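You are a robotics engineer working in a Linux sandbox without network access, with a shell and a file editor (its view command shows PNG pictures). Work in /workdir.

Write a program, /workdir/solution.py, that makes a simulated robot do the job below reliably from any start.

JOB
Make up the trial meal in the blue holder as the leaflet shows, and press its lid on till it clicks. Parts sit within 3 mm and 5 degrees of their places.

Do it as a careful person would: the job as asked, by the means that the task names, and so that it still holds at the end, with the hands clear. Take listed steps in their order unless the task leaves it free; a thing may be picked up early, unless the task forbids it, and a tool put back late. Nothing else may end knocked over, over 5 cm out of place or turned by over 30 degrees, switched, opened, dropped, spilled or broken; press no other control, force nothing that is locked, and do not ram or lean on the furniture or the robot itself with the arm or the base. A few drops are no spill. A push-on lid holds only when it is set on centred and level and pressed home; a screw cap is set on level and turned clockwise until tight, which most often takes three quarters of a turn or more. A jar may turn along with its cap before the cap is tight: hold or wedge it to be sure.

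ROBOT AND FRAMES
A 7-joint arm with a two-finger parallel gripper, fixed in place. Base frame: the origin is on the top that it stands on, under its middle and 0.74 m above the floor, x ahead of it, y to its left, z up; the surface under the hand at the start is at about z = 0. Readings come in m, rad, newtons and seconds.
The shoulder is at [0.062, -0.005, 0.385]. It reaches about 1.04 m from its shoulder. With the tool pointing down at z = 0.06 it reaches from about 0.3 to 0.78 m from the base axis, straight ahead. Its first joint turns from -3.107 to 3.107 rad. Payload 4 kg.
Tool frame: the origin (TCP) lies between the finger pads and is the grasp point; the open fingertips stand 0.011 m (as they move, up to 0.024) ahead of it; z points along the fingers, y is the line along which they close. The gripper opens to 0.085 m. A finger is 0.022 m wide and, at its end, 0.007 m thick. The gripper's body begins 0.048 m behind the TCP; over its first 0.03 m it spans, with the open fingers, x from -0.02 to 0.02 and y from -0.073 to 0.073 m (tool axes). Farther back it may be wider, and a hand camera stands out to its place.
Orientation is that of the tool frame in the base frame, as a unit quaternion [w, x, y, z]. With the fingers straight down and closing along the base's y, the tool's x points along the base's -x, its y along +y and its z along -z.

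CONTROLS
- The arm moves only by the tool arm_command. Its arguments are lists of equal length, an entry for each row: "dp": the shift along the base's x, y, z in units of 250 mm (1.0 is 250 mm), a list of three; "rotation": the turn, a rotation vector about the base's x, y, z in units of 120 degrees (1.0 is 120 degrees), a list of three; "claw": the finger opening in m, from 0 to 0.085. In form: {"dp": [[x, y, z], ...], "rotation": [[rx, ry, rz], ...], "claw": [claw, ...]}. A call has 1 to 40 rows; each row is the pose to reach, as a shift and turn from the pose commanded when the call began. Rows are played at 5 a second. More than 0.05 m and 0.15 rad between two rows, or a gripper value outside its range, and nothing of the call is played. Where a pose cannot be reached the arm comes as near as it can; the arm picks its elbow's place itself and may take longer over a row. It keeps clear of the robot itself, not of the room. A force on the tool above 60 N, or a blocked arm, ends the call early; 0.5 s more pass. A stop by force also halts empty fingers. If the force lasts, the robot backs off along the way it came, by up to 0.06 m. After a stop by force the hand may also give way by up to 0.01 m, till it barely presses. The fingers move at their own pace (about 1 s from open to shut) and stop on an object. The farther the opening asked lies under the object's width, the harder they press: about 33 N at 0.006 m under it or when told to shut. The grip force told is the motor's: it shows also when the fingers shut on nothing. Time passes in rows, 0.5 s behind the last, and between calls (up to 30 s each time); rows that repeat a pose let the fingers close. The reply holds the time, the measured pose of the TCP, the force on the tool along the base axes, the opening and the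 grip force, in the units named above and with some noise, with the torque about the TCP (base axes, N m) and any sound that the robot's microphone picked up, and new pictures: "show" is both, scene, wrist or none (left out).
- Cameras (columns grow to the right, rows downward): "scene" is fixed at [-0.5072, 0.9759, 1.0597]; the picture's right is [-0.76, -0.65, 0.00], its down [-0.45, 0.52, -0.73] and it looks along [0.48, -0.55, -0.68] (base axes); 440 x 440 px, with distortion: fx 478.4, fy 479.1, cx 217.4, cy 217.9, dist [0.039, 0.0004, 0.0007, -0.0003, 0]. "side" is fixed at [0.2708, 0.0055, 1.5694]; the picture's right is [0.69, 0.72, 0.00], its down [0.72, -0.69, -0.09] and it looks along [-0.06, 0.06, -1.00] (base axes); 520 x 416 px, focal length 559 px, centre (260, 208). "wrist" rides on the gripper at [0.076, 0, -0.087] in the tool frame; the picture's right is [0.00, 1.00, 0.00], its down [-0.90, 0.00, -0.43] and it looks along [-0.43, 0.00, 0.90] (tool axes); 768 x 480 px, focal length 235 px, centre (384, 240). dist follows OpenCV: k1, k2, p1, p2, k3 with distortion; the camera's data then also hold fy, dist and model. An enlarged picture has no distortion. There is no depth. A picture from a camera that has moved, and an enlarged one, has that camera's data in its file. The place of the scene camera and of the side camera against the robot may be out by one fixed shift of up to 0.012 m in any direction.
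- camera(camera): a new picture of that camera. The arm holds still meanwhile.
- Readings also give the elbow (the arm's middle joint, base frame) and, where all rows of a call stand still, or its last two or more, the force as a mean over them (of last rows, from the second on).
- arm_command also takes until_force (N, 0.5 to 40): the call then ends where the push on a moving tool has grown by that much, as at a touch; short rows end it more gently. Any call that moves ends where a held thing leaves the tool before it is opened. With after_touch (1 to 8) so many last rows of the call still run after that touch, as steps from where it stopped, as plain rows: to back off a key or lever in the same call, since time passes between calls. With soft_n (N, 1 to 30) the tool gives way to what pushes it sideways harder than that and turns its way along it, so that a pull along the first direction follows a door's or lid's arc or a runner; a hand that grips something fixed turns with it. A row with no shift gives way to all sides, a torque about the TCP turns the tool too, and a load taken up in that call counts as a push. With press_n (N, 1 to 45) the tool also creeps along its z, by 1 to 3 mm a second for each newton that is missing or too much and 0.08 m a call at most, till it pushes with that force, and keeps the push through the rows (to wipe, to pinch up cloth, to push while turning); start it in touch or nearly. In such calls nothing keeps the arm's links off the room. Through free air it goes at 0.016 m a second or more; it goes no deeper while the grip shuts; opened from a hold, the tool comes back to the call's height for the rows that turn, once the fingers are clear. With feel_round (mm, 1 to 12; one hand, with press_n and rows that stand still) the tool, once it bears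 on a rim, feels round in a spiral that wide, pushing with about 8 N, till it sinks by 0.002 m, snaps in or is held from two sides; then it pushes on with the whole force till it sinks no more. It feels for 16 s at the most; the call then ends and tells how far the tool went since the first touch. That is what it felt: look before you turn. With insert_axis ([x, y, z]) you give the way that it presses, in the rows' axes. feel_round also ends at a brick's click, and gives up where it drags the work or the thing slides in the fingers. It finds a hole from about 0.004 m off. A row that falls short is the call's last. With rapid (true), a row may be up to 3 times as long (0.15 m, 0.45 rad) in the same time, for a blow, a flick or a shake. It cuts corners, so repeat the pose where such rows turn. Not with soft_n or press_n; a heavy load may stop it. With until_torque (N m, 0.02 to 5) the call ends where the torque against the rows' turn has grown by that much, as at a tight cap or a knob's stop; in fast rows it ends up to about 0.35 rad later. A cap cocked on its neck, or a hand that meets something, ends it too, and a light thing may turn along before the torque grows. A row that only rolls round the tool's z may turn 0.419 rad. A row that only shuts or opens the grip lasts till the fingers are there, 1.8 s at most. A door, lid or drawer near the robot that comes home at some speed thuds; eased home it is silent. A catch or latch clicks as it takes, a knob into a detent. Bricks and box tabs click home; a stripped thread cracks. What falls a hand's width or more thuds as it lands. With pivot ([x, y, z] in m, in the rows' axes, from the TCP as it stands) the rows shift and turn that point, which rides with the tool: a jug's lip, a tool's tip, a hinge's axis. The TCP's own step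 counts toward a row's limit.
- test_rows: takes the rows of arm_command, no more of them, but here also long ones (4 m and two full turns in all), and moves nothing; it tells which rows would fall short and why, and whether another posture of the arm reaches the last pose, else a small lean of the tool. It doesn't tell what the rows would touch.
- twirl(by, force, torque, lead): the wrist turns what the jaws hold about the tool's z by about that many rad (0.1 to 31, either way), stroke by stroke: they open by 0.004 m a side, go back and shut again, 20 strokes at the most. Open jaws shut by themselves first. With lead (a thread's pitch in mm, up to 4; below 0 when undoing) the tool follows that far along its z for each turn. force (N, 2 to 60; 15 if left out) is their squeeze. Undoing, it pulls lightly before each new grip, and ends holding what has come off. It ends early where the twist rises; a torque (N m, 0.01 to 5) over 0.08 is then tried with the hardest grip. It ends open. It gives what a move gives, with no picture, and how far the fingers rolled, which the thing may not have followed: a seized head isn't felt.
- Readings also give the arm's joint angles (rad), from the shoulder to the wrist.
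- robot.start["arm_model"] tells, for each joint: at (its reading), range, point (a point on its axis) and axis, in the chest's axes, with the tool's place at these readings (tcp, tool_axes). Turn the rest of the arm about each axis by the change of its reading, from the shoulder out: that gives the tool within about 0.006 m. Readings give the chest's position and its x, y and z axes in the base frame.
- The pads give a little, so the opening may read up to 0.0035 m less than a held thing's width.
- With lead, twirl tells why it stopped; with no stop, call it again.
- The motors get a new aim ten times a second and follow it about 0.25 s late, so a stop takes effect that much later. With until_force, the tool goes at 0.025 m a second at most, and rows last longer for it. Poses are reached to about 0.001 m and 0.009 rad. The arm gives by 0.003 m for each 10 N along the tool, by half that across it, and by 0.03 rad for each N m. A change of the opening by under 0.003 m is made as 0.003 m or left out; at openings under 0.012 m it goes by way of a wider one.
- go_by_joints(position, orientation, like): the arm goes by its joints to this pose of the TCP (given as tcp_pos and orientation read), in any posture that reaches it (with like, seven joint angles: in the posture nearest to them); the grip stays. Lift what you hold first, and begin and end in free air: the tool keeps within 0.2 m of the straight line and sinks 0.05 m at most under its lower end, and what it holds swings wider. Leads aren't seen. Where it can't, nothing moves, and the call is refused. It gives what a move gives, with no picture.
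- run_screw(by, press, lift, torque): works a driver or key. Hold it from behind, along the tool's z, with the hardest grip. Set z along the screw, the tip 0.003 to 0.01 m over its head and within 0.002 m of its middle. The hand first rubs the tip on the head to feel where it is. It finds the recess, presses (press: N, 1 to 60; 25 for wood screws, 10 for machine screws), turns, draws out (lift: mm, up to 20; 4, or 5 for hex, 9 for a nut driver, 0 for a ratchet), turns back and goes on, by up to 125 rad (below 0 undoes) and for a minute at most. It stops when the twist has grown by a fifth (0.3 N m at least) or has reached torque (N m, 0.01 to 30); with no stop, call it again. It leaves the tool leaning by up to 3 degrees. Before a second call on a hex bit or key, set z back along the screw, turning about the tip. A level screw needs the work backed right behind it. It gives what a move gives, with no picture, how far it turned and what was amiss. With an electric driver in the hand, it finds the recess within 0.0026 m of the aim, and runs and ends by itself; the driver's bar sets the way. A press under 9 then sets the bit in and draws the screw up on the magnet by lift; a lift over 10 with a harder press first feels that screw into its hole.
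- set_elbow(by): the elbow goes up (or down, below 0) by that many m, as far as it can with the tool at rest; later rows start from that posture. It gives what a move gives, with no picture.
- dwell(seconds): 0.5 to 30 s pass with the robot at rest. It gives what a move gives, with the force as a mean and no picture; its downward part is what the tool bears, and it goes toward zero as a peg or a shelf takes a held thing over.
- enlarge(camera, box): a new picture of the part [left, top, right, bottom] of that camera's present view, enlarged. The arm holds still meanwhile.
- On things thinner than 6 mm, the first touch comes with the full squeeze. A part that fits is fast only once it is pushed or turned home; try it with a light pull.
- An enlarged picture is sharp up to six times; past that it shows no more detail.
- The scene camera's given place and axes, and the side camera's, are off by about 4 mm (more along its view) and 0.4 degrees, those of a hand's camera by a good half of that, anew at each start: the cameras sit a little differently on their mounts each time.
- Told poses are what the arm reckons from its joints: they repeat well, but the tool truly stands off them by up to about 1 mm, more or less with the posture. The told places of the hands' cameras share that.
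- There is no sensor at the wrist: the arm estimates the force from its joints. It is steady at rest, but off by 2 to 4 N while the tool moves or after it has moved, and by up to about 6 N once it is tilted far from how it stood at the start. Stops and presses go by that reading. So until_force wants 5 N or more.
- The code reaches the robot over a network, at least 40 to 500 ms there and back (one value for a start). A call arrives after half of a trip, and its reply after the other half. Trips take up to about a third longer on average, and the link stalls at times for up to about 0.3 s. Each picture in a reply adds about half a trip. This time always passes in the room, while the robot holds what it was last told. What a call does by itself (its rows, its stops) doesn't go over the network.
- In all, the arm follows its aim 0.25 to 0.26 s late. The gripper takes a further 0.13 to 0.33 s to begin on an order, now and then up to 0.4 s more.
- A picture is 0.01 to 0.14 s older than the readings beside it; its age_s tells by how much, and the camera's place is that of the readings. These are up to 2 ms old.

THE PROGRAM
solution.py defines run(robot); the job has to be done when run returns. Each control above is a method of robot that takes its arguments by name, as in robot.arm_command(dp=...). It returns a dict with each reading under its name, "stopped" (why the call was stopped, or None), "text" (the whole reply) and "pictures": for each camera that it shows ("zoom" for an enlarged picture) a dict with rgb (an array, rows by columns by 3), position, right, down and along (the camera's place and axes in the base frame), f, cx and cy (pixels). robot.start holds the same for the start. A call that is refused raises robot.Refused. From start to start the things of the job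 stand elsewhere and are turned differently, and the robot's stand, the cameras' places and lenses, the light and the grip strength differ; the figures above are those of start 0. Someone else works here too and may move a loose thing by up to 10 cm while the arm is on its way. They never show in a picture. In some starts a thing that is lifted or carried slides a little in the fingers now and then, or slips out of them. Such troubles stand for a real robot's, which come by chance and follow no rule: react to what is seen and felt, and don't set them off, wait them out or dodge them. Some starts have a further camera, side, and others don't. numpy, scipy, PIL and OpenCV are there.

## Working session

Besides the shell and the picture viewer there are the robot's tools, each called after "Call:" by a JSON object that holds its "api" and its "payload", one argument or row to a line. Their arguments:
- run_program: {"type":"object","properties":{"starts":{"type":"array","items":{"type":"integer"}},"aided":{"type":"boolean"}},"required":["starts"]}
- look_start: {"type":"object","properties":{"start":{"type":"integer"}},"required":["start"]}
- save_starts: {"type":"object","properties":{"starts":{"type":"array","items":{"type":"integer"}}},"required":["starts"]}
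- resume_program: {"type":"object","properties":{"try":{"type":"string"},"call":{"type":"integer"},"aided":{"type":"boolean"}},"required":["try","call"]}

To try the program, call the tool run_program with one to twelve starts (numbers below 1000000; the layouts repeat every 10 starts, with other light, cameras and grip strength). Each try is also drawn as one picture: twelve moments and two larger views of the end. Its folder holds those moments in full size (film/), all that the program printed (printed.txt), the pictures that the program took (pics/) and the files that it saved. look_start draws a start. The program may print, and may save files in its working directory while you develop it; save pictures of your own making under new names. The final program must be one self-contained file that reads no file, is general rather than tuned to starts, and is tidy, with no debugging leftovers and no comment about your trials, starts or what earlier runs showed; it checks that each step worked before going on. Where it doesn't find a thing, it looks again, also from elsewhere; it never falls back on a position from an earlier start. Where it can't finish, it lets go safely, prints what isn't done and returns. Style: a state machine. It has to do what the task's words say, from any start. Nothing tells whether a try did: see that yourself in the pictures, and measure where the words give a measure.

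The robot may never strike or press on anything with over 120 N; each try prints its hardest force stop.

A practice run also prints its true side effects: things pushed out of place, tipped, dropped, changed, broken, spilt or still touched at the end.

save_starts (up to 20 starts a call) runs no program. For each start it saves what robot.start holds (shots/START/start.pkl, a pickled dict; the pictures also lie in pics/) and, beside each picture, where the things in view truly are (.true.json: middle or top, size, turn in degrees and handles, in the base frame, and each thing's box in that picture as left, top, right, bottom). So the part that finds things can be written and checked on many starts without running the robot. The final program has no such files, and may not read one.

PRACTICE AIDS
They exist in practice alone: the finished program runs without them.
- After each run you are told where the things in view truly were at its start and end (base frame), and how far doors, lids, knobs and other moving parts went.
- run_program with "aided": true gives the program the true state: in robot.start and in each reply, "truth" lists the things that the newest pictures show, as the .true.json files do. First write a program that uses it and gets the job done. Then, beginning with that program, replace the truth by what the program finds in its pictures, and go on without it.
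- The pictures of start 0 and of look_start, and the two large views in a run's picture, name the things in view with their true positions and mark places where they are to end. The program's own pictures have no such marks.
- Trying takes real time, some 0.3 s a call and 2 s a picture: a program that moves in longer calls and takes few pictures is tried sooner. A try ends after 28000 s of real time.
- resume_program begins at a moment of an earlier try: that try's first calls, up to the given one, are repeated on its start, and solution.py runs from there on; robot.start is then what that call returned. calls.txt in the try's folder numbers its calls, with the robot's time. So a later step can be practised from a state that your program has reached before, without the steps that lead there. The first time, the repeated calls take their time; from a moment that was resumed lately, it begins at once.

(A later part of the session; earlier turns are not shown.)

View /workdir/v/scene.png

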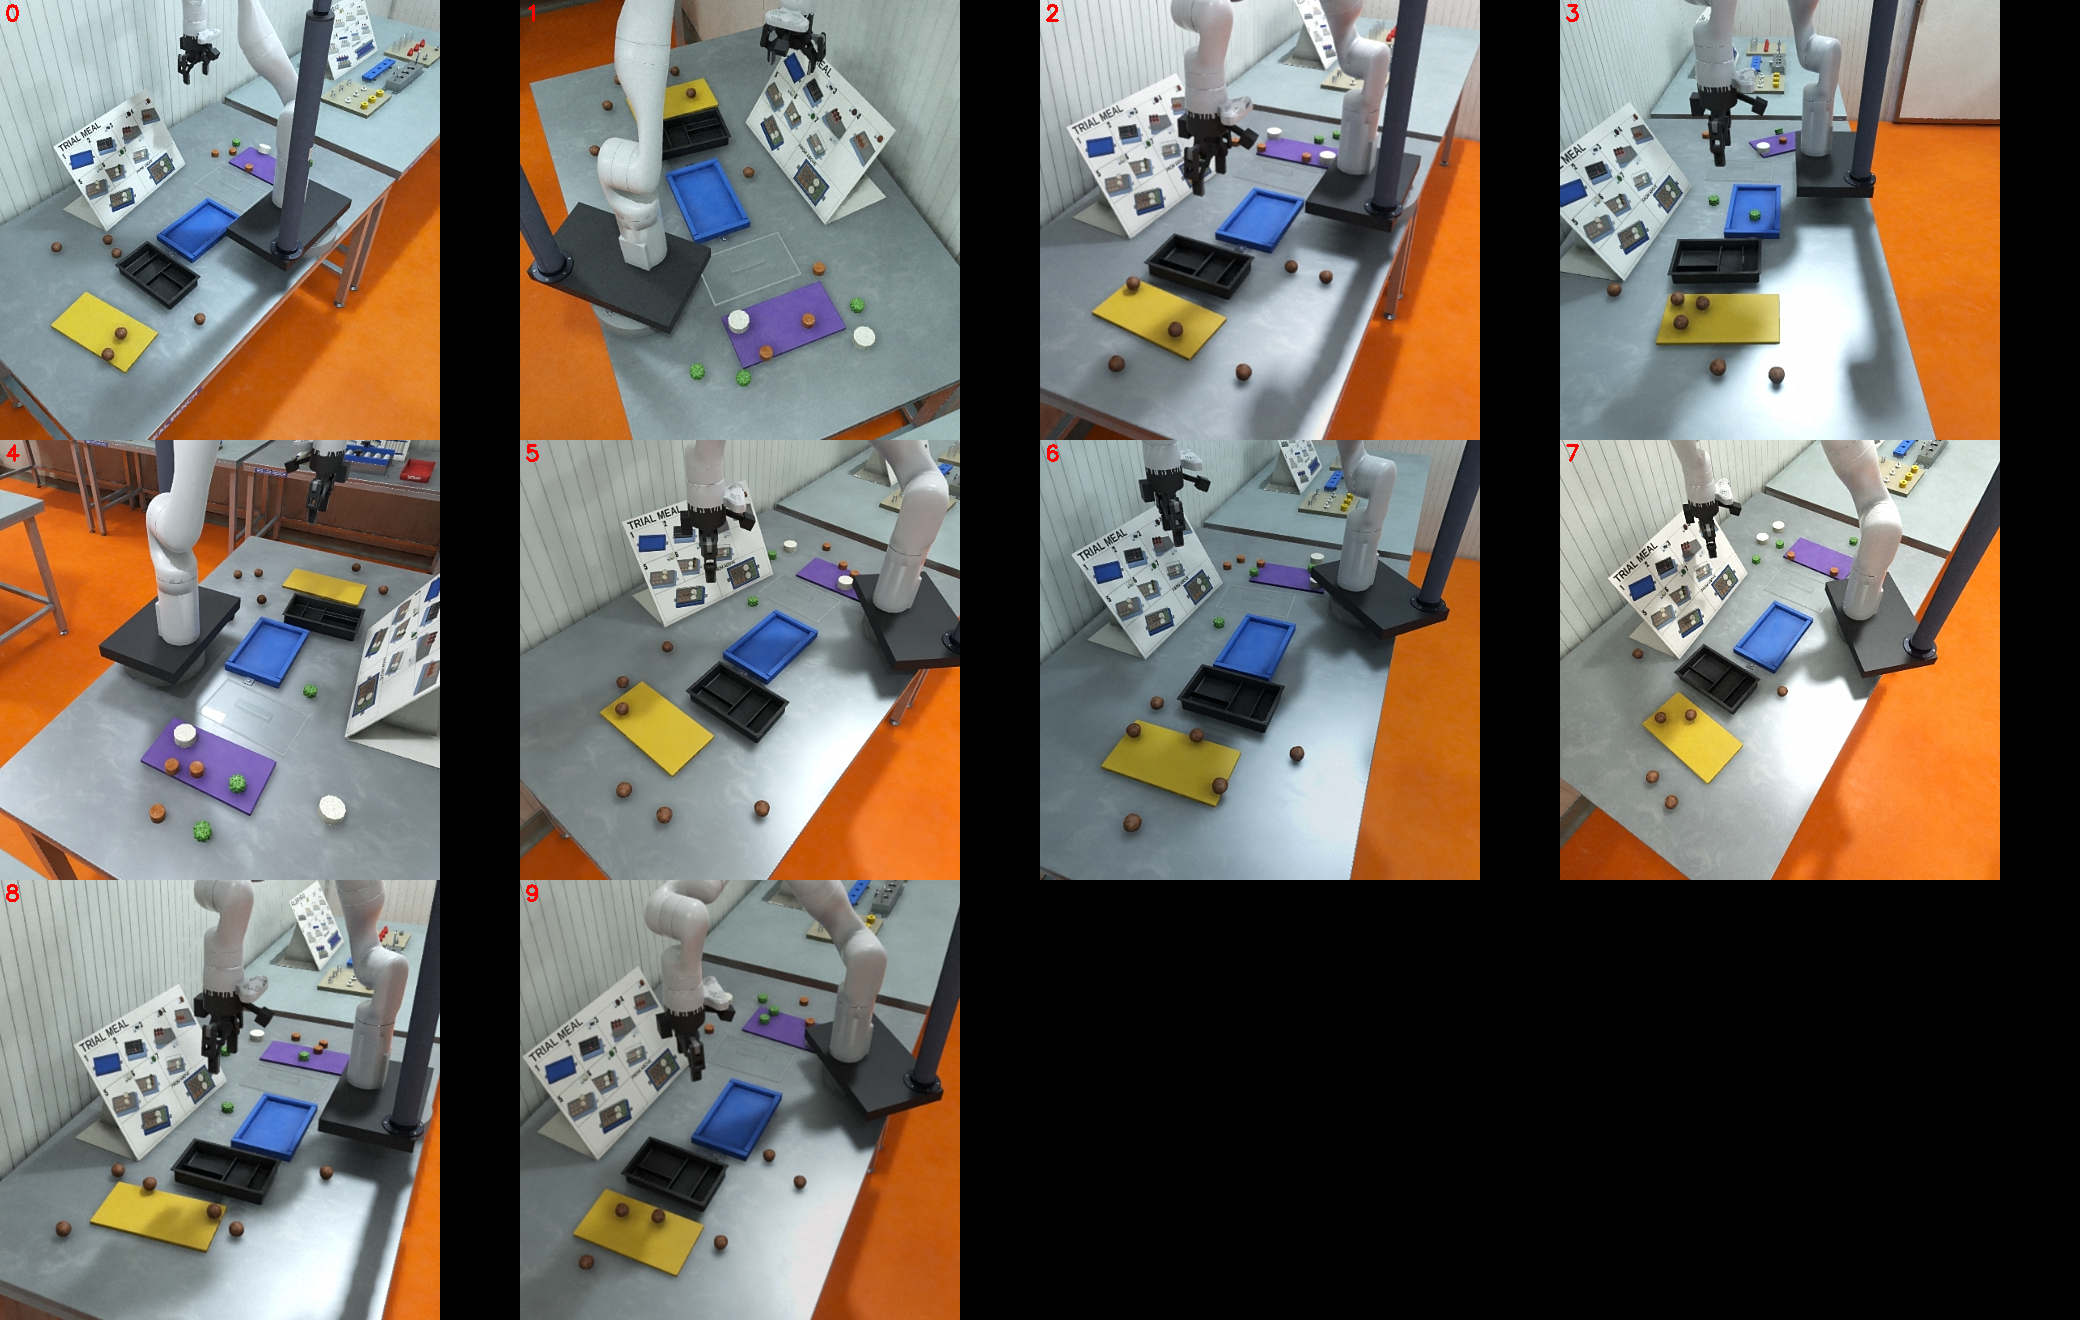

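View /workdir/v/side.png

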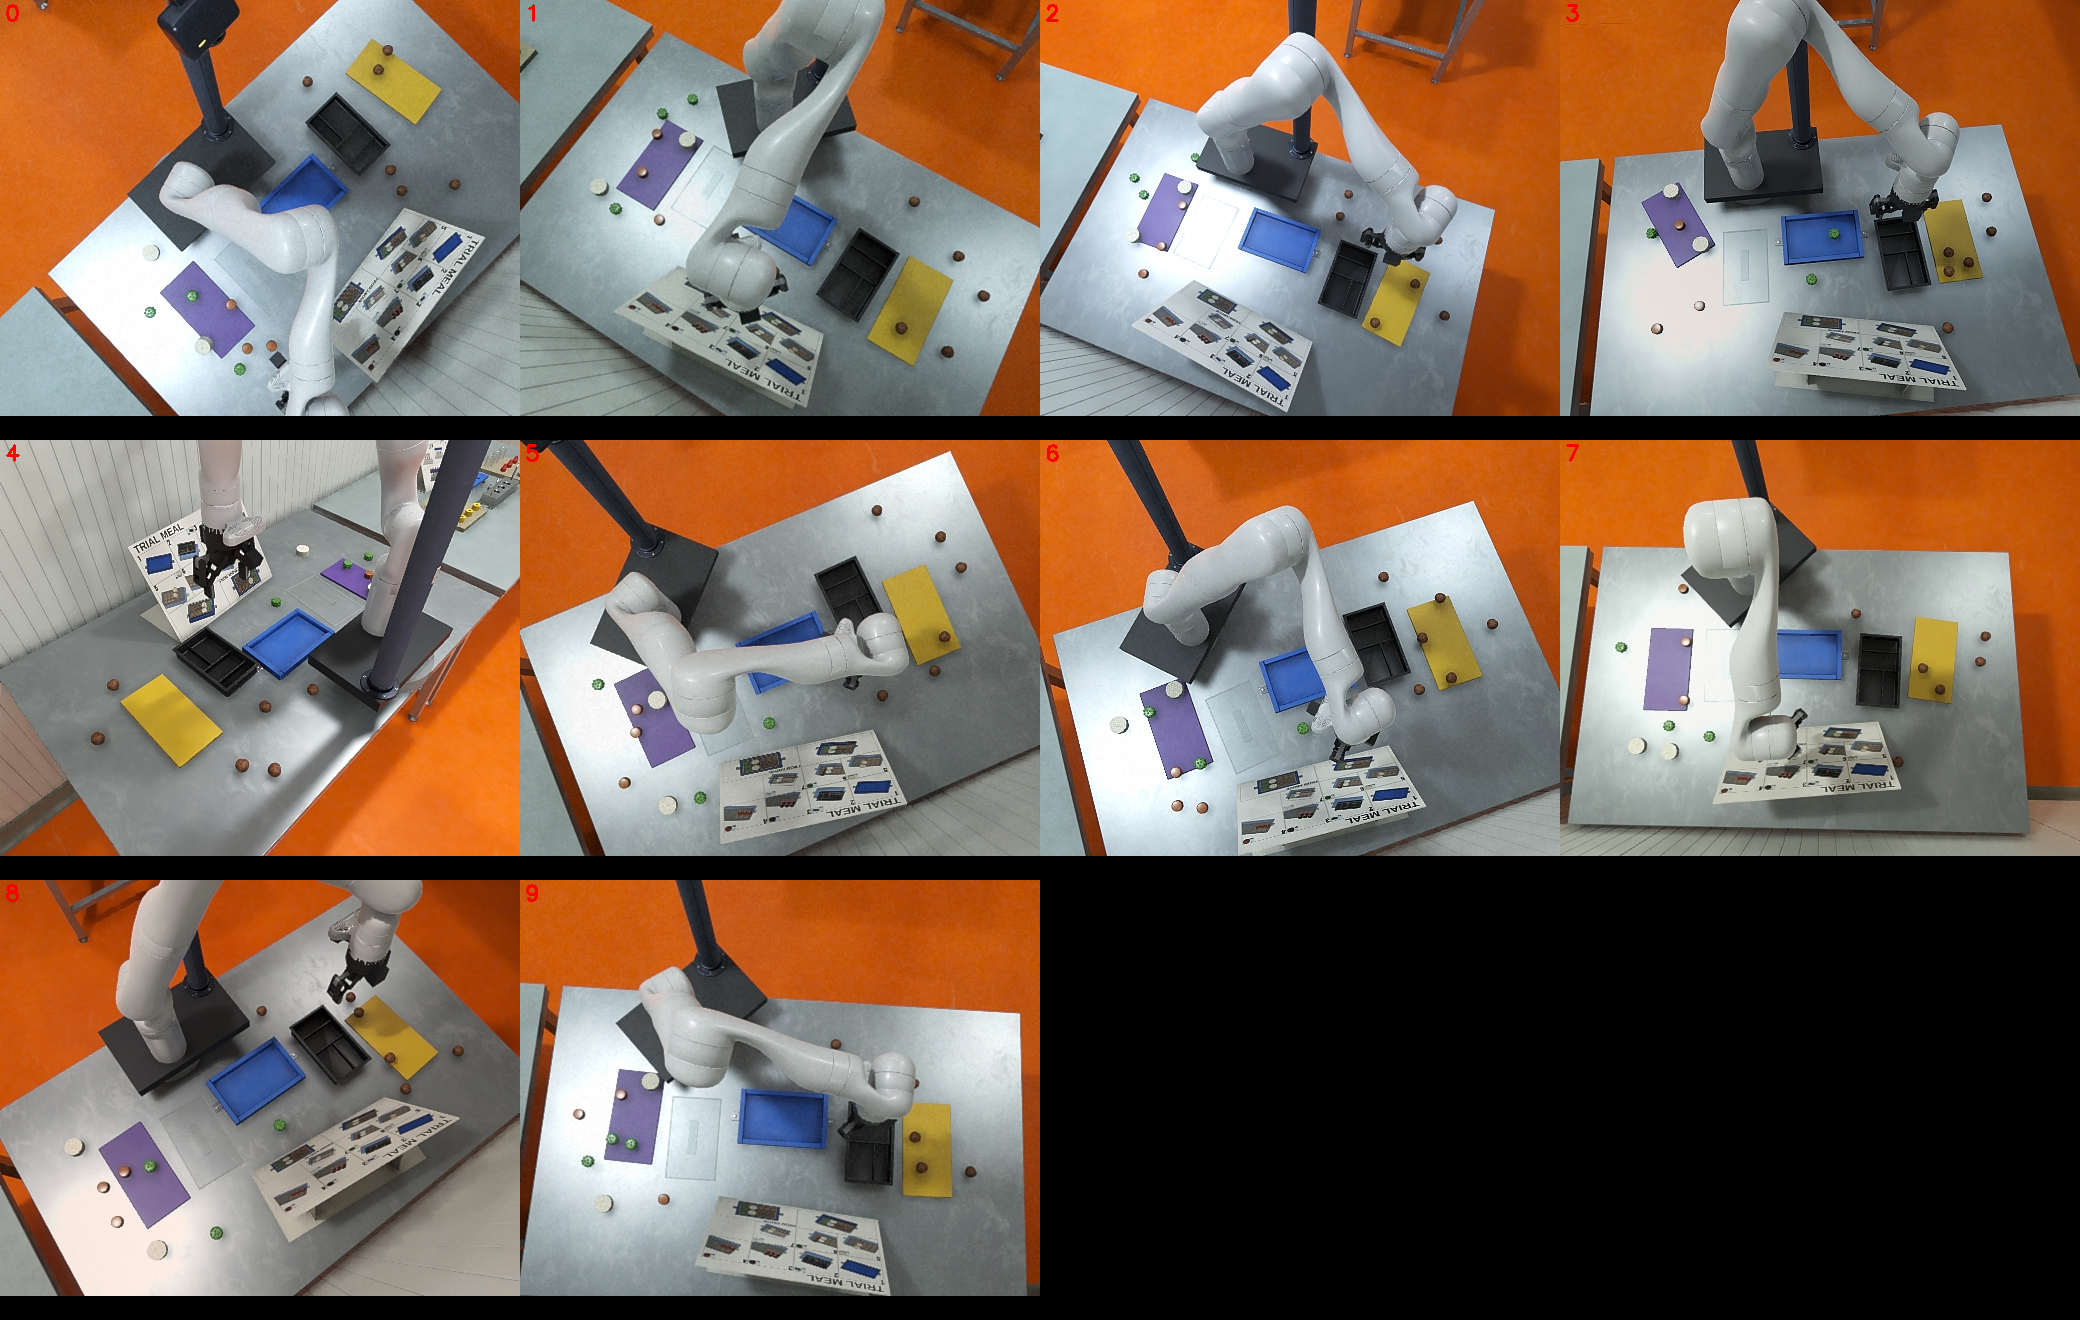

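```bash
cd /workdir; python3 -c "
import json,glob,pickle
for i in range(20):
    th={}
    for f in glob.glob(f'shots/{i}/pics/*.true.json'):
        for t in json.load(open(f))['things']:
            th[(t['name'],tuple(t['centre']))]=t
    s=pickle.load(open(f'shots/{i}/start.pkl','rb'))
    print('---',i,s['tcp_pos'],s['orientation'],s['joint angles'],s['chest position'], s['pictures']['wrist']['f'],s['pictures']['wrist']['rgb'].shape, s['pictures']['wrist'].get('dist'))
    if i<10 or i==13:
      for k in sorted(th): t=th[k]; print('  ',t['name'],t['centre'],t['size'],t['yaw'],t['tilt'])
"
```

```text
--- 0 [0.5323, -0.11, 0.3097] [0.0, 0.0, 1.0, 0.001] [0.307, 0.609, 0.89, 1.539, -0.492, 1.23, -2.48] [0.0001, -0.0, 0.3848] 235.2 (480, 768, 3) None
   clear lid [0.3, -0.02, 0.013] [0.221, 0.133, 0.025] 0.0 0
   four-part tray [0.199, 0.423, 0.019] [0.214, 0.126, 0.038] 1.0 0
   frozen meatball [0.011, 0.453, 0.015] [0.031, 0.029, 0.03] 4.0 0
   frozen meatball [0.106, 0.678, 0.025] [0.031, 0.029, 0.03] 57.0 0
   frozen meatball [0.127, 0.619, 0.025] [0.031, 0.029, 0.03] 115.0 0
   frozen meatball [0.354, 0.442, 0.015] [0.031, 0.029, 0.03] -57.0 0
   frozen meatball [0.418, 0.423, 0.015] [0.031, 0.029, 0.03] 11.0 0
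   frozen meatball [0.508, 0.543, 0.015] [0.031, 0.029, 0.03] -48.0 0
   gravy pellet [0.313, -0.138, 0.02] [0.03, 0.03, 0.019] 14.0 0
   gravy pellet [0.43, -0.189, 0.01] [0.03, 0.03, 0.019] -180.0 0
   gravy pellet [0.472, -0.136, 0.01] [0.03, 0.03, 0.019] -159.0 0
   pea portion [0.174, -0.313, 0.011] [0.033, 0.032, 0.022] 148.0 0
   pea portion [0.222, -0.198, 0.021] [0.033, 0.032, 0.022] 122.0 0
   pea portion [0.456, -0.242, 0.011] [0.033, 0.032, 0.022] -39.0 0
   rice portion [0.057, -0.2, 0.012] [0.047, 0.047, 0.024] -4.0 0
   rice portion [0.342, -0.268, 0.02] [0.047, 0.047, 0.024] -29.0 23
--- 1 [0.5184, -0.1627, 0.3331] [0.0, 0.0, 1.0, 0.0] [0.101, 0.541, 0.717, 1.487, -0.365, 1.251, -2.48] [0.0001, -0.0001, 0.3848] 235.2 (480, 768, 3) None
   clear lid [0.162, -0.205, 0.013] [0.221, 0.133, 0.025] -45.0 0
   four-part tray [0.499, 0.113, 0.019] [0.214, 0.126, 0.038] 131.0 0
   frozen meatball [0.345, 0.327, 0.015] [0.031, 0.029, 0.03] -50.0 0
   frozen meatball [0.436, -0.095, 0.015] [0.031, 0.029, 0.03] 149.0 0
   frozen meatball [0.518, 0.391, 0.015] [0.031, 0.029, 0.03] 164.0 0
   frozen meatball [0.632, 0.415, 0.015] [0.031, 0.029, 0.03] -58.0 0
   frozen meatball [0.655, 0.18, 0.025] [0.031, 0.029, 0.03] -169.0 0
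   frozen meatball [0.738, 0.276, 0.015] [0.031, 0.029, 0.03] 110.0 0
   gravy pellet [-0.03, -0.325, 0.02] [0.03, 0.03, 0.019] 156.0 0
   gravy pellet [0.078, -0.385, 0.02] [0.03, 0.03, 0.019] -144.0 0
   gravy pellet [0.222, -0.364, 0.01] [0.03, 0.03, 0.019] -102.0 0
   pea portion [-0.121, -0.205, 0.011] [0.033, 0.032, 0.022] -177.0 0
   pea portion [-0.096, -0.3, 0.011] [0.033, 0.032, 0.022] -17.0 0
   pea portion [0.162, -0.474, 0.011] [0.033, 0.032, 0.022] -19.0 0
   rice portion [0.014, -0.243, 0.022] [0.047, 0.047, 0.024] -68.0 0
   rice portion [0.088, -0.509, 0.012] [0.047, 0.047, 0.024] -91.0 0
--- 2 [0.2232, 0.4954, 0.2855] [0.0, 0.0, 1.0, 0.0] [1.258, 0.602, 0.014, 1.417, -0.009, 1.122, 1.897] [-0.0001, -0.0, 0.3847] 235.2 (480, 768, 3) None
   clear lid [0.292, -0.039, 0.013] [0.221, 0.133, 0.025] -3.0 0
   four-part tray [0.286, 0.446, 0.019] [0.214, 0.126, 0.038] 178.0 0
   frozen meatball [0.016, 0.365, 0.015] [0.031, 0.029, 0.03] 79.0 0
   frozen meatball [0.069, 0.685, 0.015] [0.031, 0.029, 0.03] -170.0 0
   frozen meatball [0.098, 0.362, 0.015] [0.031, 0.029, 0.03] -135.0 0
   frozen meatball [0.232, 0.649, 0.025] [0.031, 0.029, 0.03] 173.0 0
   frozen meatball [0.292, 0.761, 0.015] [0.031, 0.029, 0.03] 179.0 0
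   frozen meatball [0.385, 0.564, 0.025] [0.031, 0.029, 0.03] -144.0 0
   gravy pellet [0.242, -0.145, 0.02] [0.03, 0.03, 0.019] 177.0 0
   gravy pellet [0.391, -0.15, 0.02] [0.03, 0.03, 0.019] 131.0 0
   gravy pellet [0.49, -0.171, 0.01] [0.03, 0.03, 0.019] 18.0 0
   pea portion [0.066, -0.181, 0.011] [0.033, 0.032, 0.022] 144.0 0
   pea portion [0.206, -0.347, 0.011] [0.033, 0.032, 0.022] 173.0 0
   pea portion [0.25, -0.289, 0.011] [0.033, 0.032, 0.022] 35.0 0
   rice portion [0.182, -0.162, 0.022] [0.047, 0.047, 0.024] -23.0 0
   rice portion [0.39, -0.252, 0.022] [0.047, 0.047, 0.024] -135.0 0
--- 3 [0.286, 0.3764, 0.2935] [0.0, 0.0, 1.0, 0.0] [0.916, 0.429, -0.157, 1.702, 0.077, 1.018, 2.042] [-0.0001, -0.0001, 0.3849] 235.2 (480, 768, 3) None
   clear lid [0.305, -0.032, 0.013] [0.221, 0.133, 0.025] -1.0 0
   four-part tray [0.314, 0.426, 0.019] [0.214, 0.126, 0.038] -178.0 0
   frozen meatball [0.164, 0.724, 0.015] [0.031, 0.029, 0.03] 70.0 0
   frozen meatball [0.273, 0.711, 0.015] [0.031, 0.029, 0.03] -142.0 0
   frozen meatball [0.328, 0.565, 0.025] [0.031, 0.029, 0.03] 165.0 0
   frozen meatball [0.362, 0.616, 0.025] [0.031, 0.029, 0.03] -109.0 0
   frozen meatball [0.383, 0.554, 0.025] [0.031, 0.029, 0.03] -142.0 0
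   frozen meatball [0.537, 0.52, 0.015] [0.031, 0.029, 0.03] 56.0 0
   gravy pellet [0.164, -0.224, 0.02] [0.03, 0.03, 0.019] 167.0 0
   gravy pellet [0.408, -0.165, 0.01] [0.03, 0.03, 0.019] -128.0 0
   gravy pellet [0.46, -0.281, 0.01] [0.03, 0.03, 0.019] -118.0 0
   pea portion [0.18, -0.308, 0.016] [0.033, 0.032, 0.022] -177.0 26
   pea portion [0.236, 0.238, 0.019] [0.033, 0.032, 0.022] 0.0 0
   pea portion [0.364, 0.157, 0.011] [0.033, 0.032, 0.022] 157.0 0
   rice portion [0.052, -0.25, 0.022] [0.047, 0.047, 0.024] 5.0 0
   rice portion [0.233, -0.158, 0.022] [0.047, 0.047, 0.024] -144.0 0
--- 4 [0.2609, 0.3472, 0.3175] [0.0, 0.0, 1.0, 0.0] [0.962, 0.318, -0.106, 1.782, 0.038, 1.045, 2.059] [-0.0, -0.0001, 0.3848] 235.2 (480, 768, 3) None
   clear lid [0.294, -0.075, 0.013] [0.221, 0.133, 0.025] -6.0 0
   four-part tray [0.327, 0.353, 0.019] [0.214, 0.126, 0.038] -177.0 0
   frozen meatball [-0.003, 0.465, 0.015] [0.031, 0.029, 0.03] 32.0 0
   frozen meatball [0.055, 0.509, 0.015] [0.031, 0.029, 0.03] 114.0 0
   frozen meatball [0.079, 0.238, 0.015] [0.031, 0.029, 0.03] -179.0 0
   frozen meatball [0.13, 0.362, 0.015] [0.031, 0.029, 0.03] 72.0 0
   frozen meatball [0.342, 0.703, 0.015] [0.031, 0.029, 0.03] 86.0 0
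   frozen meatball [0.454, 0.595, 0.015] [0.031, 0.029, 0.03] 158.0 0
   gravy pellet [0.21, -0.288, 0.02] [0.03, 0.03, 0.019] 18.0 0
   gravy pellet [0.236, -0.379, 0.01] [0.03, 0.03, 0.019] -77.0 0
   gravy pellet [0.257, -0.271, 0.02] [0.03, 0.03, 0.019] 89.0 0
   pea portion [0.326, -0.371, 0.011] [0.033, 0.032, 0.022] 70.0 0
   pea portion [0.342, -0.263, 0.021] [0.033, 0.032, 0.022] -51.0 0
   pea portion [0.387, 0.051, 0.011] [0.033, 0.032, 0.022] 107.0 0
   rice portion [0.195, -0.212, 0.022] [0.047, 0.047, 0.024] -124.0 0
   rice portion [0.516, -0.226, 0.012] [0.047, 0.047, 0.024] -51.0 0
--- 5 [0.5388, 0.0697, 0.2894] [0.0, 0.0, 1.0, 0.0] [-0.393, 0.707, -0.93, 1.532, 0.592, 1.204, 2.503] [0.0001, 0.0, 0.3848] 235.2 (480, 768, 3) None
   clear lid [0.264, -0.168, 0.013] [0.221, 0.133, 0.025] -46.0 0
   four-part tray [0.493, 0.236, 0.019] [0.214, 0.126, 0.038] 137.0 0
   frozen meatball [0.468, 0.501, 0.015] [0.031, 0.029, 0.03] -179.0 0
   frozen meatball [0.656, 0.497, 0.015] [0.031, 0.029, 0.03] 178.0 0
   frozen meatball [0.665, 0.032, 0.015] [0.031, 0.029, 0.03] 150.0 0
   frozen meatball [0.738, 0.437, 0.015] [0.031, 0.029, 0.03] -96.0 0
   frozen meatball [0.761, 0.24, 0.025] [0.031, 0.029, 0.03] 92.0 0
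   frozen meatball [0.772, 0.148, 0.014] [0.031, 0.029, 0.03] 38.0 105
   gravy pellet [0.07, -0.247, 0.02] [0.03, 0.03, 0.019] -65.0 0
   gravy pellet [0.092, -0.304, 0.02] [0.03, 0.03, 0.019] 136.0 0
   gravy pellet [0.114, -0.439, 0.01] [0.03, 0.03, 0.019] 74.0 0
   pea portion [-0.054, -0.225, 0.011] [0.033, 0.032, 0.022] 72.0 0
   pea portion [0.315, -0.399, 0.011] [0.033, 0.032, 0.022] 86.0 0
   pea portion [0.411, -0.149, 0.011] [0.033, 0.032, 0.022] -42.0 0
   rice portion [0.112, -0.203, 0.022] [0.047, 0.047, 0.024] -42.0 0
   rice portion [0.244, -0.448, 0.012] [0.047, 0.047, 0.024] 53.0 0
--- 6 [0.5372, -0.0838, 0.3033] [0.0, 0.0, 1.0, 0.0] [0.374, 0.623, 0.911, 1.553, -0.513, 1.222, -2.515] [0.0001, 0.0, 0.3849] 235.2 (480, 768, 3) None
   clear lid [0.287, -0.164, 0.013] [0.221, 0.133, 0.025] -39.0 0
   four-part tray [0.517, 0.199, 0.019] [0.214, 0.126, 0.038] 134.0 0
   frozen meatball [0.455, 0.395, 0.015] [0.031, 0.029, 0.03] 60.0 0
   frozen meatball [0.624, 0.404, 0.025] [0.031, 0.029, 0.03] -93.0 0
   frozen meatball [0.626, 0.274, 0.025] [0.031, 0.029, 0.03] -157.0 0
   frozen meatball [0.677, 0.139, 0.015] [0.031, 0.029, 0.03] -107.0 0
   frozen meatball [0.742, 0.204, 0.025] [0.031, 0.029, 0.03] -42.0 0
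   frozen meatball [0.788, 0.401, 0.015] [0.031, 0.029, 0.03] -121.0 0
   gravy pellet [0.186, -0.35, 0.02] [0.03, 0.03, 0.019] -18.0 0
   gravy pellet [0.229, -0.425, 0.01] [0.03, 0.03, 0.019] 157.0 0
   gravy pellet [0.29, -0.401, 0.01] [0.03, 0.03, 0.019] 82.0 0
   pea portion [0.044, -0.242, 0.021] [0.033, 0.032, 0.022] 39.0 0
   pea portion [0.233, -0.302, 0.021] [0.033, 0.032, 0.022] 70.0 0
   pea portion [0.436, -0.097, 0.011] [0.033, 0.032, 0.022] 23.0 0
   rice portion [-0.015, -0.309, 0.012] [0.047, 0.047, 0.024] -82.0 0
   rice portion [0.077, -0.159, 0.022] [0.047, 0.047, 0.024] -65.0 0
--- 7 [0.4553, -0.2131, 0.2417] [0.0, 0.0, 1.0, 0.0] [-0.244, 0.525, 0.37, 1.758, -0.234, 0.901, -2.426] [-0.0001, -0.0, 0.3848] 235.2 (480, 768, 3) None
   clear lid [0.176, -0.212, 0.013] [0.221, 0.133, 0.025] -43.0 0
   four-part tray [0.506, 0.099, 0.019] [0.214, 0.126, 0.038] 131.0 0
   frozen meatball [0.334, 0.177, 0.015] [0.031, 0.029, 0.03] -89.0 0
   frozen meatball [0.591, 0.198, 0.025] [0.031, 0.029, 0.03] -88.0 0
   frozen meatball [0.656, 0.408, 0.015] [0.031, 0.029, 0.03] 153.0 0
   frozen meatball [0.669, 0.188, 0.025] [0.031, 0.029, 0.03] -25.0 0
   frozen meatball [0.697, 0.338, 0.015] [0.031, 0.029, 0.03] -96.0 0
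   frozen meatball [0.728, -0.046, 0.015] [0.031, 0.029, 0.03] -5.0 0
   gravy pellet [-0.097, -0.152, 0.01] [0.03, 0.03, 0.019] -111.0 0
   gravy pellet [0.043, -0.253, 0.02] [0.03, 0.03, 0.019] -145.0 0
   gravy pellet [0.172, -0.371, 0.02] [0.03, 0.03, 0.019] 22.0 0
   pea portion [-0.085, -0.407, 0.011] [0.033, 0.032, 0.022] -160.0 0
   pea portion [0.195, -0.452, 0.011] [0.033, 0.032, 0.022] 112.0 0
   pea portion [0.299, -0.388, 0.011] [0.033, 0.032, 0.022] -165.0 0
   rice portion [0.176, -0.554, 0.012] [0.047, 0.047, 0.024] 14.0 0
   rice portion [0.253, -0.497, 0.012] [0.047, 0.047, 0.024] -90.0 0
--- 8 [0.2826, 0.3881, 0.3083] [0.0, 0.0, 1.0, 0.0] [0.935, 0.429, -0.159, 1.648, 0.075, 1.072, 2.025] [0.0001, 0.0002, 0.3848] 235.2 (480, 768, 3) None
   clear lid [0.29, -0.067, 0.013] [0.221, 0.133, 0.025] -4.0 0
   four-part tray [0.28, 0.376, 0.019] [0.214, 0.126, 0.038] -179.0 0
   frozen meatball [0.076, 0.288, 0.015] [0.031, 0.029, 0.03] -37.0 0
   frozen meatball [0.193, 0.528, 0.015] [0.031, 0.029, 0.03] -118.0 0
   frozen meatball [0.251, 0.509, 0.025] [0.031, 0.029, 0.03] 50.0 0
   frozen meatball [0.411, 0.486, 0.025] [0.031, 0.029, 0.03] -13.0 0
   frozen meatball [0.503, 0.465, 0.015] [0.031, 0.029, 0.03] -142.0 0
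   frozen meatball [0.506, 0.662, 0.015] [0.031, 0.029, 0.03] -156.0 0
   gravy pellet [0.248, -0.335, 0.01] [0.03, 0.03, 0.019] -173.0 0
   gravy pellet [0.249, -0.27, 0.02] [0.03, 0.03, 0.019] -14.0 0
   gravy pellet [0.342, -0.349, 0.01] [0.03, 0.03, 0.019] 150.0 0
   pea portion [0.275, -0.21, 0.021] [0.033, 0.032, 0.022] 53.0 0
   pea portion [0.382, 0.126, 0.011] [0.033, 0.032, 0.022] -133.0 0
   pea portion [0.509, -0.164, 0.011] [0.033, 0.032, 0.022] 55.0 0
   rice portion [0.114, -0.345, 0.012] [0.047, 0.047, 0.024] -52.0 0
   rice portion [0.458, -0.302, 0.012] [0.047, 0.047, 0.024] -170.0 0
--- 9 [0.5238, 0.1446, 0.3233] [0.0, 0.001, 1.0, 0.0] [-0.194, 0.634, -0.845, 1.468, 0.483, 1.257, 2.436] [0.0001, 0.0001, 0.3849] 235.2 (480, 768, 3) None
   clear lid [0.261, -0.171, 0.013] [0.221, 0.133, 0.025] -45.0 0
   four-part tray [0.583, 0.169, 0.019] [0.214, 0.126, 0.038] 134.0 0
   frozen meatball [0.323, 0.288, 0.015] [0.031, 0.029, 0.03] 148.0 0
   frozen meatball [0.358, 0.19, 0.015] [0.031, 0.029, 0.03] -64.0 0
   frozen meatball [0.544, 0.372, 0.015] [0.031, 0.029, 0.03] -83.0 0
   frozen meatball [0.651, 0.271, 0.025] [0.031, 0.029, 0.03] 128.0 0
   frozen meatball [0.721, 0.228, 0.025] [0.031, 0.029, 0.03] 137.0 0
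   frozen meatball [0.815, 0.319, 0.015] [0.031, 0.029, 0.03] -123.0 0
   gravy pellet [0.008, -0.362, 0.01] [0.03, 0.03, 0.019] 80.0 0
   gravy pellet [0.045, -0.243, 0.02] [0.03, 0.03, 0.019] -10.0 0
   gravy pellet [0.334, -0.333, 0.01] [0.03, 0.03, 0.019] -104.0 0
   pea portion [0.123, -0.335, 0.021] [0.033, 0.032, 0.022] -46.0 0
   pea portion [0.125, -0.421, 0.011] [0.033, 0.032, 0.022] -138.0 0
   pea portion [0.167, -0.306, 0.021] [0.033, 0.032, 0.022] -137.0 0
   rice portion [0.072, -0.16, 0.022] [0.047, 0.047, 0.024] -71.0 0
   rice portion [0.24, -0.457, 0.012] [0.047, 0.047, 0.024] 137.0 0
--- 10 [0.5312, 0.2899, 0.2823] [0.0, 0.0, 1.0, 0.0] [0.375, 0.703, -0.325, 1.283, 0.223, 1.19, 2.429] [0.0002, -0.0001, 0.3847] 235.2 (480, 768, 3) None
--- 11 [0.4588, -0.126, 0.3432] [0.0, 0.0, 1.0, 0.0] [0.316, 0.4, 0.88, 1.703, -0.328, 1.194, -2.492] [0.0, -0.0001, 0.3848] 235.2 (480, 768, 3) None
--- 12 [0.385, 0.2663, 0.3434] [0.0, -0.001, 1.0, 0.0] [0.471, 0.344, -0.288, 1.667, 0.105, 1.147, 2.356] [-0.0001, -0.0001, 0.3848] 235.2 (480, 768, 3) None
--- 13 [0.4199, 0.1448, 0.2732] [0.001, 0.0, 1.0, 0.001] [-0.133, 0.442, -0.7, 1.887, 0.349, 0.935, 2.412] [-0.0001, 0.0001, 0.3846] 235.2 (480, 768, 3) None
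   clear lid [0.305, -0.032, 0.013] [0.221, 0.133, 0.025] -1.0 0
   four-part tray [0.314, 0.426, 0.019] [0.214, 0.126, 0.038] -178.0 0
   frozen meatball [0.164, 0.724, 0.015] [0.031, 0.029, 0.03] 70.0 0
   frozen meatball [0.273, 0.711, 0.015] [0.031, 0.029, 0.03] -142.0 0
   frozen meatball [0.328, 0.565, 0.025] [0.031, 0.029, 0.03] 165.0 0
   frozen meatball [0.362, 0.616, 0.025] [0.031, 0.029, 0.03] -109.0 0
   frozen meatball [0.383, 0.554, 0.025] [0.031, 0.029, 0.03] -142.0 0
   frozen meatball [0.537, 0.52, 0.015] [0.031, 0.029, 0.03] 56.0 0
   gravy pellet [0.164, -0.224, 0.02] [0.03, 0.03, 0.019] 167.0 0
   gravy pellet [0.408, -0.165, 0.01] [0.03, 0.03, 0.019] -128.0 0
   gravy pellet [0.46, -0.281, 0.01] [0.03, 0.03, 0.019] -118.0 0
   pea portion [0.18, -0.308, 0.016] [0.033, 0.032, 0.022] -177.0 26
   pea portion [0.236, 0.238, 0.019] [0.033, 0.032, 0.022] 0.0 0
   pea portion [0.364, 0.157, 0.011] [0.033, 0.032, 0.022] 157.0 0
   rice portion [0.052, -0.25, 0.022] [0.047, 0.047, 0.024] 5.0 0
   rice portion [0.233, -0.158, 0.022] [0.047, 0.047, 0.024] -144.0 0
--- 14 [0.5317, 0.0418, 0.3118] [0.002, -0.001, 1.0, -0.001] [-0.545, 0.75, -1.148, 1.532, 0.702, 1.314, 2.459] [0.0001, -0.0, 0.3849] 235.2 (480, 768, 3) None
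--- 15 [0.4127, 0.3487, 0.247] [0.0, 0.0, 1.0, 0.0] [0.691, 0.602, -0.138, 1.569, 0.094, 0.977, 2.285] [0.0, -0.0001, 0.3848] 235.2 (480, 768, 3) None
--- 16 [0.4562, 0.1708, 0.3494] [0.001, 0.0, 1.0, -0.001] [-0.147, 0.464, -0.822, 1.607, 0.36, 1.225, 2.396] [0.0001, -0.0001, 0.3848] 235.2 (480, 768, 3) None
--- 17 [0.5437, 0.0047, 0.3094] [0.002, 0.0, 1.0, 0.001] [-0.546, 0.691, -0.969, 1.503, 0.586, 1.255, 2.644] [0.0001, 0.0, 0.3847] 235.2 (480, 768, 3) None
--- 18 [0.2035, 0.3981, 0.2741] [0.0, 0.0, 1.0, -0.001] [1.075, 0.428, -0.204, 1.782, 0.105, 0.942, 1.819] [-0.0, -0.0001, 0.3847] 235.2 (480, 768, 3) None
--- 19 [0.4345, 0.3008, 0.3126] [0.0, 0.0, 1.0, 0.0] [0.518, 0.501, -0.239, 1.522, 0.126, 1.133, 2.358] [-0.0, -0.0, 0.3848] 235.2 (480, 768, 3) None
```

Call:
{"api": "look_start", "payload": {
  "start": 3
}}

```text
time_s: 0.0
tcp_pos: [0.286, 0.3764, 0.2935]
orientation: [0.0, 0.0, 1.0, 0.0]
wrist_force: [0.0, 0.0, 0.0]
wrist_torque: [0.0, 0.0, 0.0]
gripper_width: 0.0853
grip_force: 0.0
joint angles: [0.916, 0.429, -0.157, 1.702, 0.077, 1.018, 2.042]
elbow: [0.1699, 0.1349, 0.768]
chest position: [-0.0001, -0.0001, 0.3849]
chest axes: [[1.0, -0.0004, 0.0], [0.0004, 1.0, 0.0], [0.0, 0.0, 1.0]]
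pictures: runs/002_start3/pics/000_scene.png, runs/002_start3/pics/000_wrist.png, runs/002_start3/pics/000_side.png
```

View /workdir/runs/002_start3/pics/000_wrist.png

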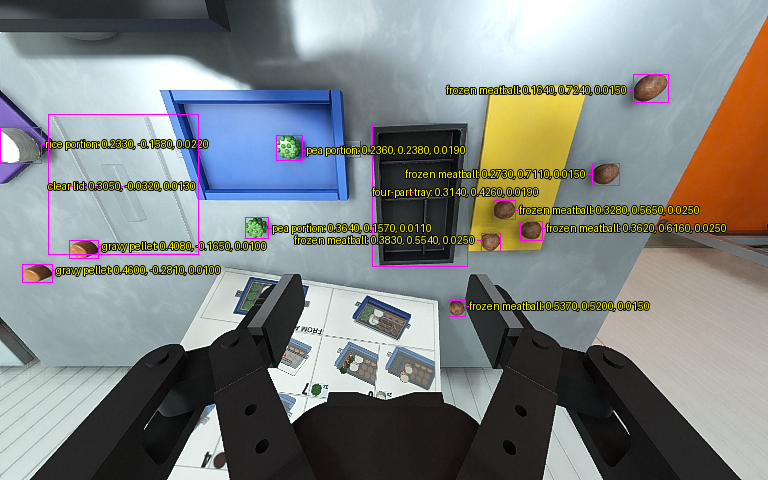

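View /workdir/runs/002_start3/pics/000_scene.png

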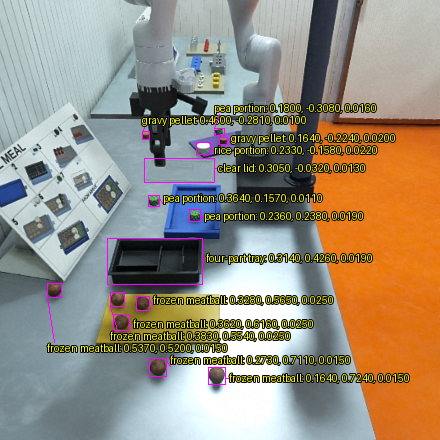

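```bash
cd /workdir; mkdir -p dev; cat > dev/explib.py <<'EOF'
import numpy as np, cv2, pickle
from scipy.spatial.transform import Rotation as Rot
def quat2R(q): return Rot.from_quat([q[1],q[2],q[3],q[0]]).as_matrix()
def down(yaw, tilt=0.0):
    # camera side points to -(cos yaw, sin yaw); tilt>0 swings the fingers forward
    return Rot.from_euler('z',yaw).as_matrix() @ Rot.from_euler('y',-tilt).as_matrix() @ np.diag([-1.,1,-1])
class Arm:
    def __init__(s,robot):
        s.r=robot; s.last=robot.start; s.p=np.array(s.last['tcp_pos']); s.R=quat2R(s.last['orientation']); s.claw=0.085; s.log=[]
    def go(s,p=None,R=None,claw=None,step=0.04,rstep=0.13,hold=1,**kw):
        p=s.p if p is None else np.array(p,float); R=s.R if R is None else R
        if claw is not None: s.claw=claw
        while True:
            d=p-s.p; rv=Rot.from_matrix(R@s.R.T).as_rotvec()
            n=int(max(1,np.ceil(np.linalg.norm(d)/step),np.ceil(np.linalg.norm(rv)/rstep)))
            m=min(n,40-hold)
            fr=[(i+1)/n for i in range(m)]+([1.0]*hold if m==n else [])
            o=s.r.arm_command(dp=[(d*f/0.25).tolist() for f in fr],rotation=[(rv*f/np.radians(120)).tolist() for f in fr],claw=[s.claw]*len(fr),**kw)
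            s.last=o
            if o['stopped']:
                s.p=np.array(o['tcp_pos']); s.R=quat2R(o['orientation']); print('STOP',o['text']); return o
            s.p=s.p+d*fr[-1]; s.R=Rot.from_rotvec(rv*fr[-1]).as_matrix()@s.R
            if m==n: break
        err=np.array(o['tcp_pos'])-s.p
        print('at',np.round(s.p,4),'err mm',np.round(err*1000,1),'rot',np.round(np.degrees(Rot.from_matrix(quat2R(o['orientation'])@s.R.T).as_rotvec()),2),'q',o['joint angles'],'F',o['wrist_force'],'w',o['gripper_width'],o['grip_force'],'t',o['time_s'])
        return o
    def snap(s,name,cam='wrist',box=None):
        o=s.r.camera(camera=cam) if box is None else s.r.enlarge(camera=cam,box=box)
        p=list(o['pictures'].values())[0]
        s.log.append((name,p,{k:v for k,v in o.items() if k!='pictures'}))
        pickle.dump(s.log[-1],open(name+'.pkl','wb'))
        return p
EOF
cat dev/explib.py > solution.py; cat >> solution.py <<'EOF'
def run(robot):
    a=Arm(robot)
    a.go([0.45,-0.05,0.40])
    a.go([0.42,0.17,0.34],down(0,0.55))
    print(a.last['text'])
    a.snap('leaf')
    for i,b in enumerate([[234,60,534,300],[234,40,394,160],[374,40,534,160],[234,140,394,270],[374,140,534,270]]):
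        p=a.snap(f'leafz{i}',box=b)
        print({k:(v if k!='rgb' else v.shape) for k,v in p.items()})
    a.go([0.34,0.17,0.2],down(0,0))
    a.snap('holder')
    a.go([0.28,0.42,0.2],down(np.pi/2,0))
    a.snap('tray')
    a.go([0.34,0.17,0.25],down(0,0))
    a.go([0.34,-0.02,0.15],down(0,0))
    a.snap('lid')
EOF
```

```text
(no output)
```

Call:
{"api": "run_program", "payload": {
  "starts": [0],
  "aided": true
}}

```text
start 0: the program ran to its end; ended at 21 s after 15 calls; force stops 0; side effects: none; picture: runs/003_start0/film.png
truly, at the start (base frame, m): four-part tray middle [0.199, 0.423, 0.019], turned 1.0 degrees; frozen meatball middle [0.106, 0.678, 0.025], turned 57.0 degrees; frozen meatball middle [0.127, 0.619, 0.025], turned 115.0 degrees; frozen meatball middle [0.354, 0.442, 0.015], turned -57.0 degrees; frozen meatball middle [0.418, 0.423, 0.015], turned 11.0 degrees; frozen meatball middle [0.011, 0.453, 0.015], turned 4.0 degrees; frozen meatball middle [0.508, 0.543, 0.015], turned -48.0 degrees; gravy pellet middle [0.472, -0.136, 0.01], turned -159.0 degrees; gravy pellet middle [0.43, -0.189, 0.01], turned -180.0 degrees; gravy pellet middle [0.313, -0.138, 0.02], turned 14.0 degrees; rice portion middle [0.342, -0.268, 0.02], turned -29.0 degrees; rice portion middle [0.057, -0.2, 0.012], turned -4.0 degrees; pea portion middle [0.174, -0.313, 0.011], turned 148.0 degrees; pea portion middle [0.456, -0.242, 0.011], turned -39.0 degrees; pea portion middle [0.222, -0.198, 0.021], turned 122.0 degrees; clear lid middle [0.3, -0.02, 0.013], turned 0.0 degrees
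truly, at the end (base frame, m): four-part tray middle [0.199, 0.423, 0.019], turned 1.0 degrees; frozen meatball middle [0.106, 0.678, 0.025], turned 57.0 degrees; frozen meatball middle [0.127, 0.619, 0.025], turned 115.0 degrees; frozen meatball middle [0.354, 0.442, 0.015], turned -57.0 degrees; frozen meatball middle [0.418, 0.423, 0.015], turned 11.0 degrees; frozen meatball middle [0.011, 0.453, 0.015], turned 4.0 degrees; frozen meatball middle [0.508, 0.543, 0.015], turned -48.0 degrees; gravy pellet middle [0.472, -0.136, 0.01], turned -159.0 degrees; gravy pellet middle [0.43, -0.189, 0.01], turned -180.0 degrees; gravy pellet middle [0.313, -0.138, 0.02], turned 14.0 degrees; rice portion middle [0.342, -0.268, 0.02], turned -29.0 degrees; rice portion middle [0.057, -0.2, 0.012], turned -4.0 degrees; pea portion middle [0.174, -0.313, 0.011], turned 148.0 degrees; pea portion middle [0.456, -0.242, 0.011], turned -39.0 degrees; pea portion middle [0.222, -0.198, 0.021], turned 122.0 degrees; clear lid middle [0.3, -0.02, 0.013], turned 0.0 degrees
] q [1.827, 0.922, 2.063, 2.246, -1.107, 1.026, -2.484] F [1.1, 1.0, -1.7] w 0.0851 0.0 t 5.4
time_s: 5.4
tcp_pos: [0.4194, 0.1701, 0.3401]
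orientation: [0.272, 0.0, 0.962, -0.001]
wrist_force: [1.1, 1.0, -1.7]
wrist_torque: [0.12, 0.1, -0.07]
gripper_width: 0.0851
grip_force: 0.0
joint angles: [1.827, 0.922, 2.063, 2.246, -1.107, 1.026, -2.484]
elbow: [-0.0119, 0.331, 0.635]
joints allow a turn about the tool's z of: [0.698, 0.0]
chest position: [0.0001, -0.0, 0.3848]
chest axes: [[1.0, 0.0001, 0.0], [-0.0001, 1.0, 0.0], [0.0, 0.0, 1.0]]
{'position': array([0.3092, 0.1694, 0.3745]), 'right': array([-0.0015,  1.    , -0.0013]), 'down': array([0.544 , 0.0019, 0.839 ]), 'along': array([ 8.39e-01,  6.00e-04, -5.44e-01]), 'f': 470.4, 'cx': 384.0, 'cy': 360.0, 'age_s': 0.033, 'rgb': (480, 768, 3)}
{'position': array([0.3093, 0.1693, 0.3745]), 'right': array([-0.0015,  1.    , -0.0012]), 'down': array([0.5441, 0.0018, 0.839 ]), 'along': array([ 8.390e-01,  6.000e-04, -5.441e-01]), 'f': 940.8, 'cx': 664.0, 'cy': 800.0, 'age_s': 0.025, 'rgb': (480, 768, 3)}
{'position': array([0.3093, 0.1693, 0.3745]), 'right': array([-0.0014,  1.    , -0.0013]), 'down': array([0.5441, 0.0019, 0.839 ]), 'along': array([ 8.390e-01,  5.000e-04, -5.441e-01]), 'f': 940.8, 'cx': 104.0, 'cy': 800.0, 'age_s': 0.041, 'rgb': (480, 768, 3)}
{'position': array([0.3092, 0.1693, 0.3745]), 'right': array([-0.0014,  1.    , -0.0014]), 'down': array([0.5441, 0.0019, 0.839 ]), 'along': array([ 8.390e-01,  5.000e-04, -5.441e-01]), 'f': 868.5, 'cx': 642.5, 'cy': 369.2, 'age_s': 0.034, 'rgb': (480, 768, 3)}
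{'position': array([0.3093, 0.1693, 0.3745]), 'right': array([-0.0014,  1.    , -0.0014]), 'down': array([0.5441, 0.0019, 0.839 ]), 'along': array([ 8.390e-01,  5.000e-04, -5.441e-01]), 'f': 868.5, 'cx': 125.5, 'cy': 369.2, 'age_s': 0.026, 'rgb': (480, 768, 3)}
at [0.34 0.17 0.2 ] err mm [-0.6  0.3 -0.2] rot [-0.23 -0.11 -0.11] q [1.484, 0.963, 1.585, 2.22, -1.056, 1.225, -2.492] F [-1.0, 0.2, -1.9] w 0.0851 0.1 t 10.3
at [0.28 0.42 0.2 ] err mm [ 0.3 -0.3  0. ] rot [-0.16  0.    0.16] q [1.777, 0.949, 1.243, 1.73, -0.962, 1.213, -1.833] F [0.2, -0.8, -1.3] w 0.0851 0.1 t 14.4
at [0.34 0.17 0.25] err mm [-0.3  0.2 -0.2] rot [ 0.23 -0.   -0.11] q [1.538, 0.887, 1.705, 2.152, -0.922, 1.309, -2.569] F [0.8, -0.5, -2.4] w 0.0851 0.1 t 18.6
at [ 0.34 -0.02  0.15] err mm [-0.6 -0.8  0.2] rot [ 0.23  0.   -0.11] q [0.805, 0.915, 1.395, 2.41, -1.199, 0.995, -1.709] F [-0.6, 0.5, -1.9] w 0.0851 0.1 t 20.8
```

```bash
cd /workdir; ls -R runs/003_start0; cat runs/003_start0/printed.txt | head; cat runs/003_start0/calls.txt
```

```text
runs/003_start0:
calls.txt
film
film.png
holder.pkl
leaf.pkl
leafz0.pkl
leafz1.pkl
leafz2.pkl
leafz3.pkl
leafz4.pkl
lid.pkl
pics
printed.txt
solution.py
tray.pkl

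runs/003_start0/film:
00_0s.png
01_0s.png
02_5s.png
03_5s.png
04_5s.png
05_11s.png
06_11s.png
07_19s.png
08_19s.png
09_19s.png
10_21s.png
11_21s.png

runs/003_start0/pics:
000_scene.json
000_scene.png
000_side.json
000_side.png
000_wrist.json
000_wrist.png
004_wrist.json
004_wrist.png
005_zoom.json
005_zoom.png
006_zoom.json
006_zoom.png
007_zoom.json
007_zoom.png
008_zoom.json
008_zoom.png
009_zoom.json
009_zoom.png
011_wrist.json
011_wrist.png
014_wrist.json
014_wrist.png
018_wrist.json
018_wrist.png
at [ 0.45 -0.05  0.4 ] err mm [-0.3  0.2 -0.3] rot [0. 0. 0.] q [0.634, 0.298, 1.014, 1.656, -0.262, 1.332, -2.717] F [0.7, -0.5, -3.9] w 0.0851 0.0 t 1.7
at [0.42 0.17 0.34] err mm [-0.6  0.1  0.1] rot [-0.11 -0.06 -0.03] q [1.827, 0.922, 2.063, 2.246, -1.107, 1.026, -2.484] F [1.1, 1.0, -1.7] w 0.0851 0.0 t 5.4
time_s: 5.4
tcp_pos: [0.4194, 0.1701, 0.3401]
orientation: [0.272, 0.0, 0.962, -0.001]
wrist_force: [1.1, 1.0, -1.7]
wrist_torque: [0.12, 0.1, -0.07]
gripper_width: 0.0851
grip_force: 0.0
joint angles: [1.827, 0.922, 2.063, 2.246, -1.107, 1.026, -2.484]
1 1.7 s arm_command
2 5.4 s arm_command
3 5.7 s camera
4 6.2 s enlarge
5 6.7 s enlarge
6 7.1 s enlarge
7 7.6 s enlarge
8 8.1 s enlarge
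9 10.3 s arm_command
10 10.6 s camera
11 14.4 s arm_command
12 14.8 s camera
13 18.6 s arm_command
14 20.8 s arm_command
15 21.1 s camera
```

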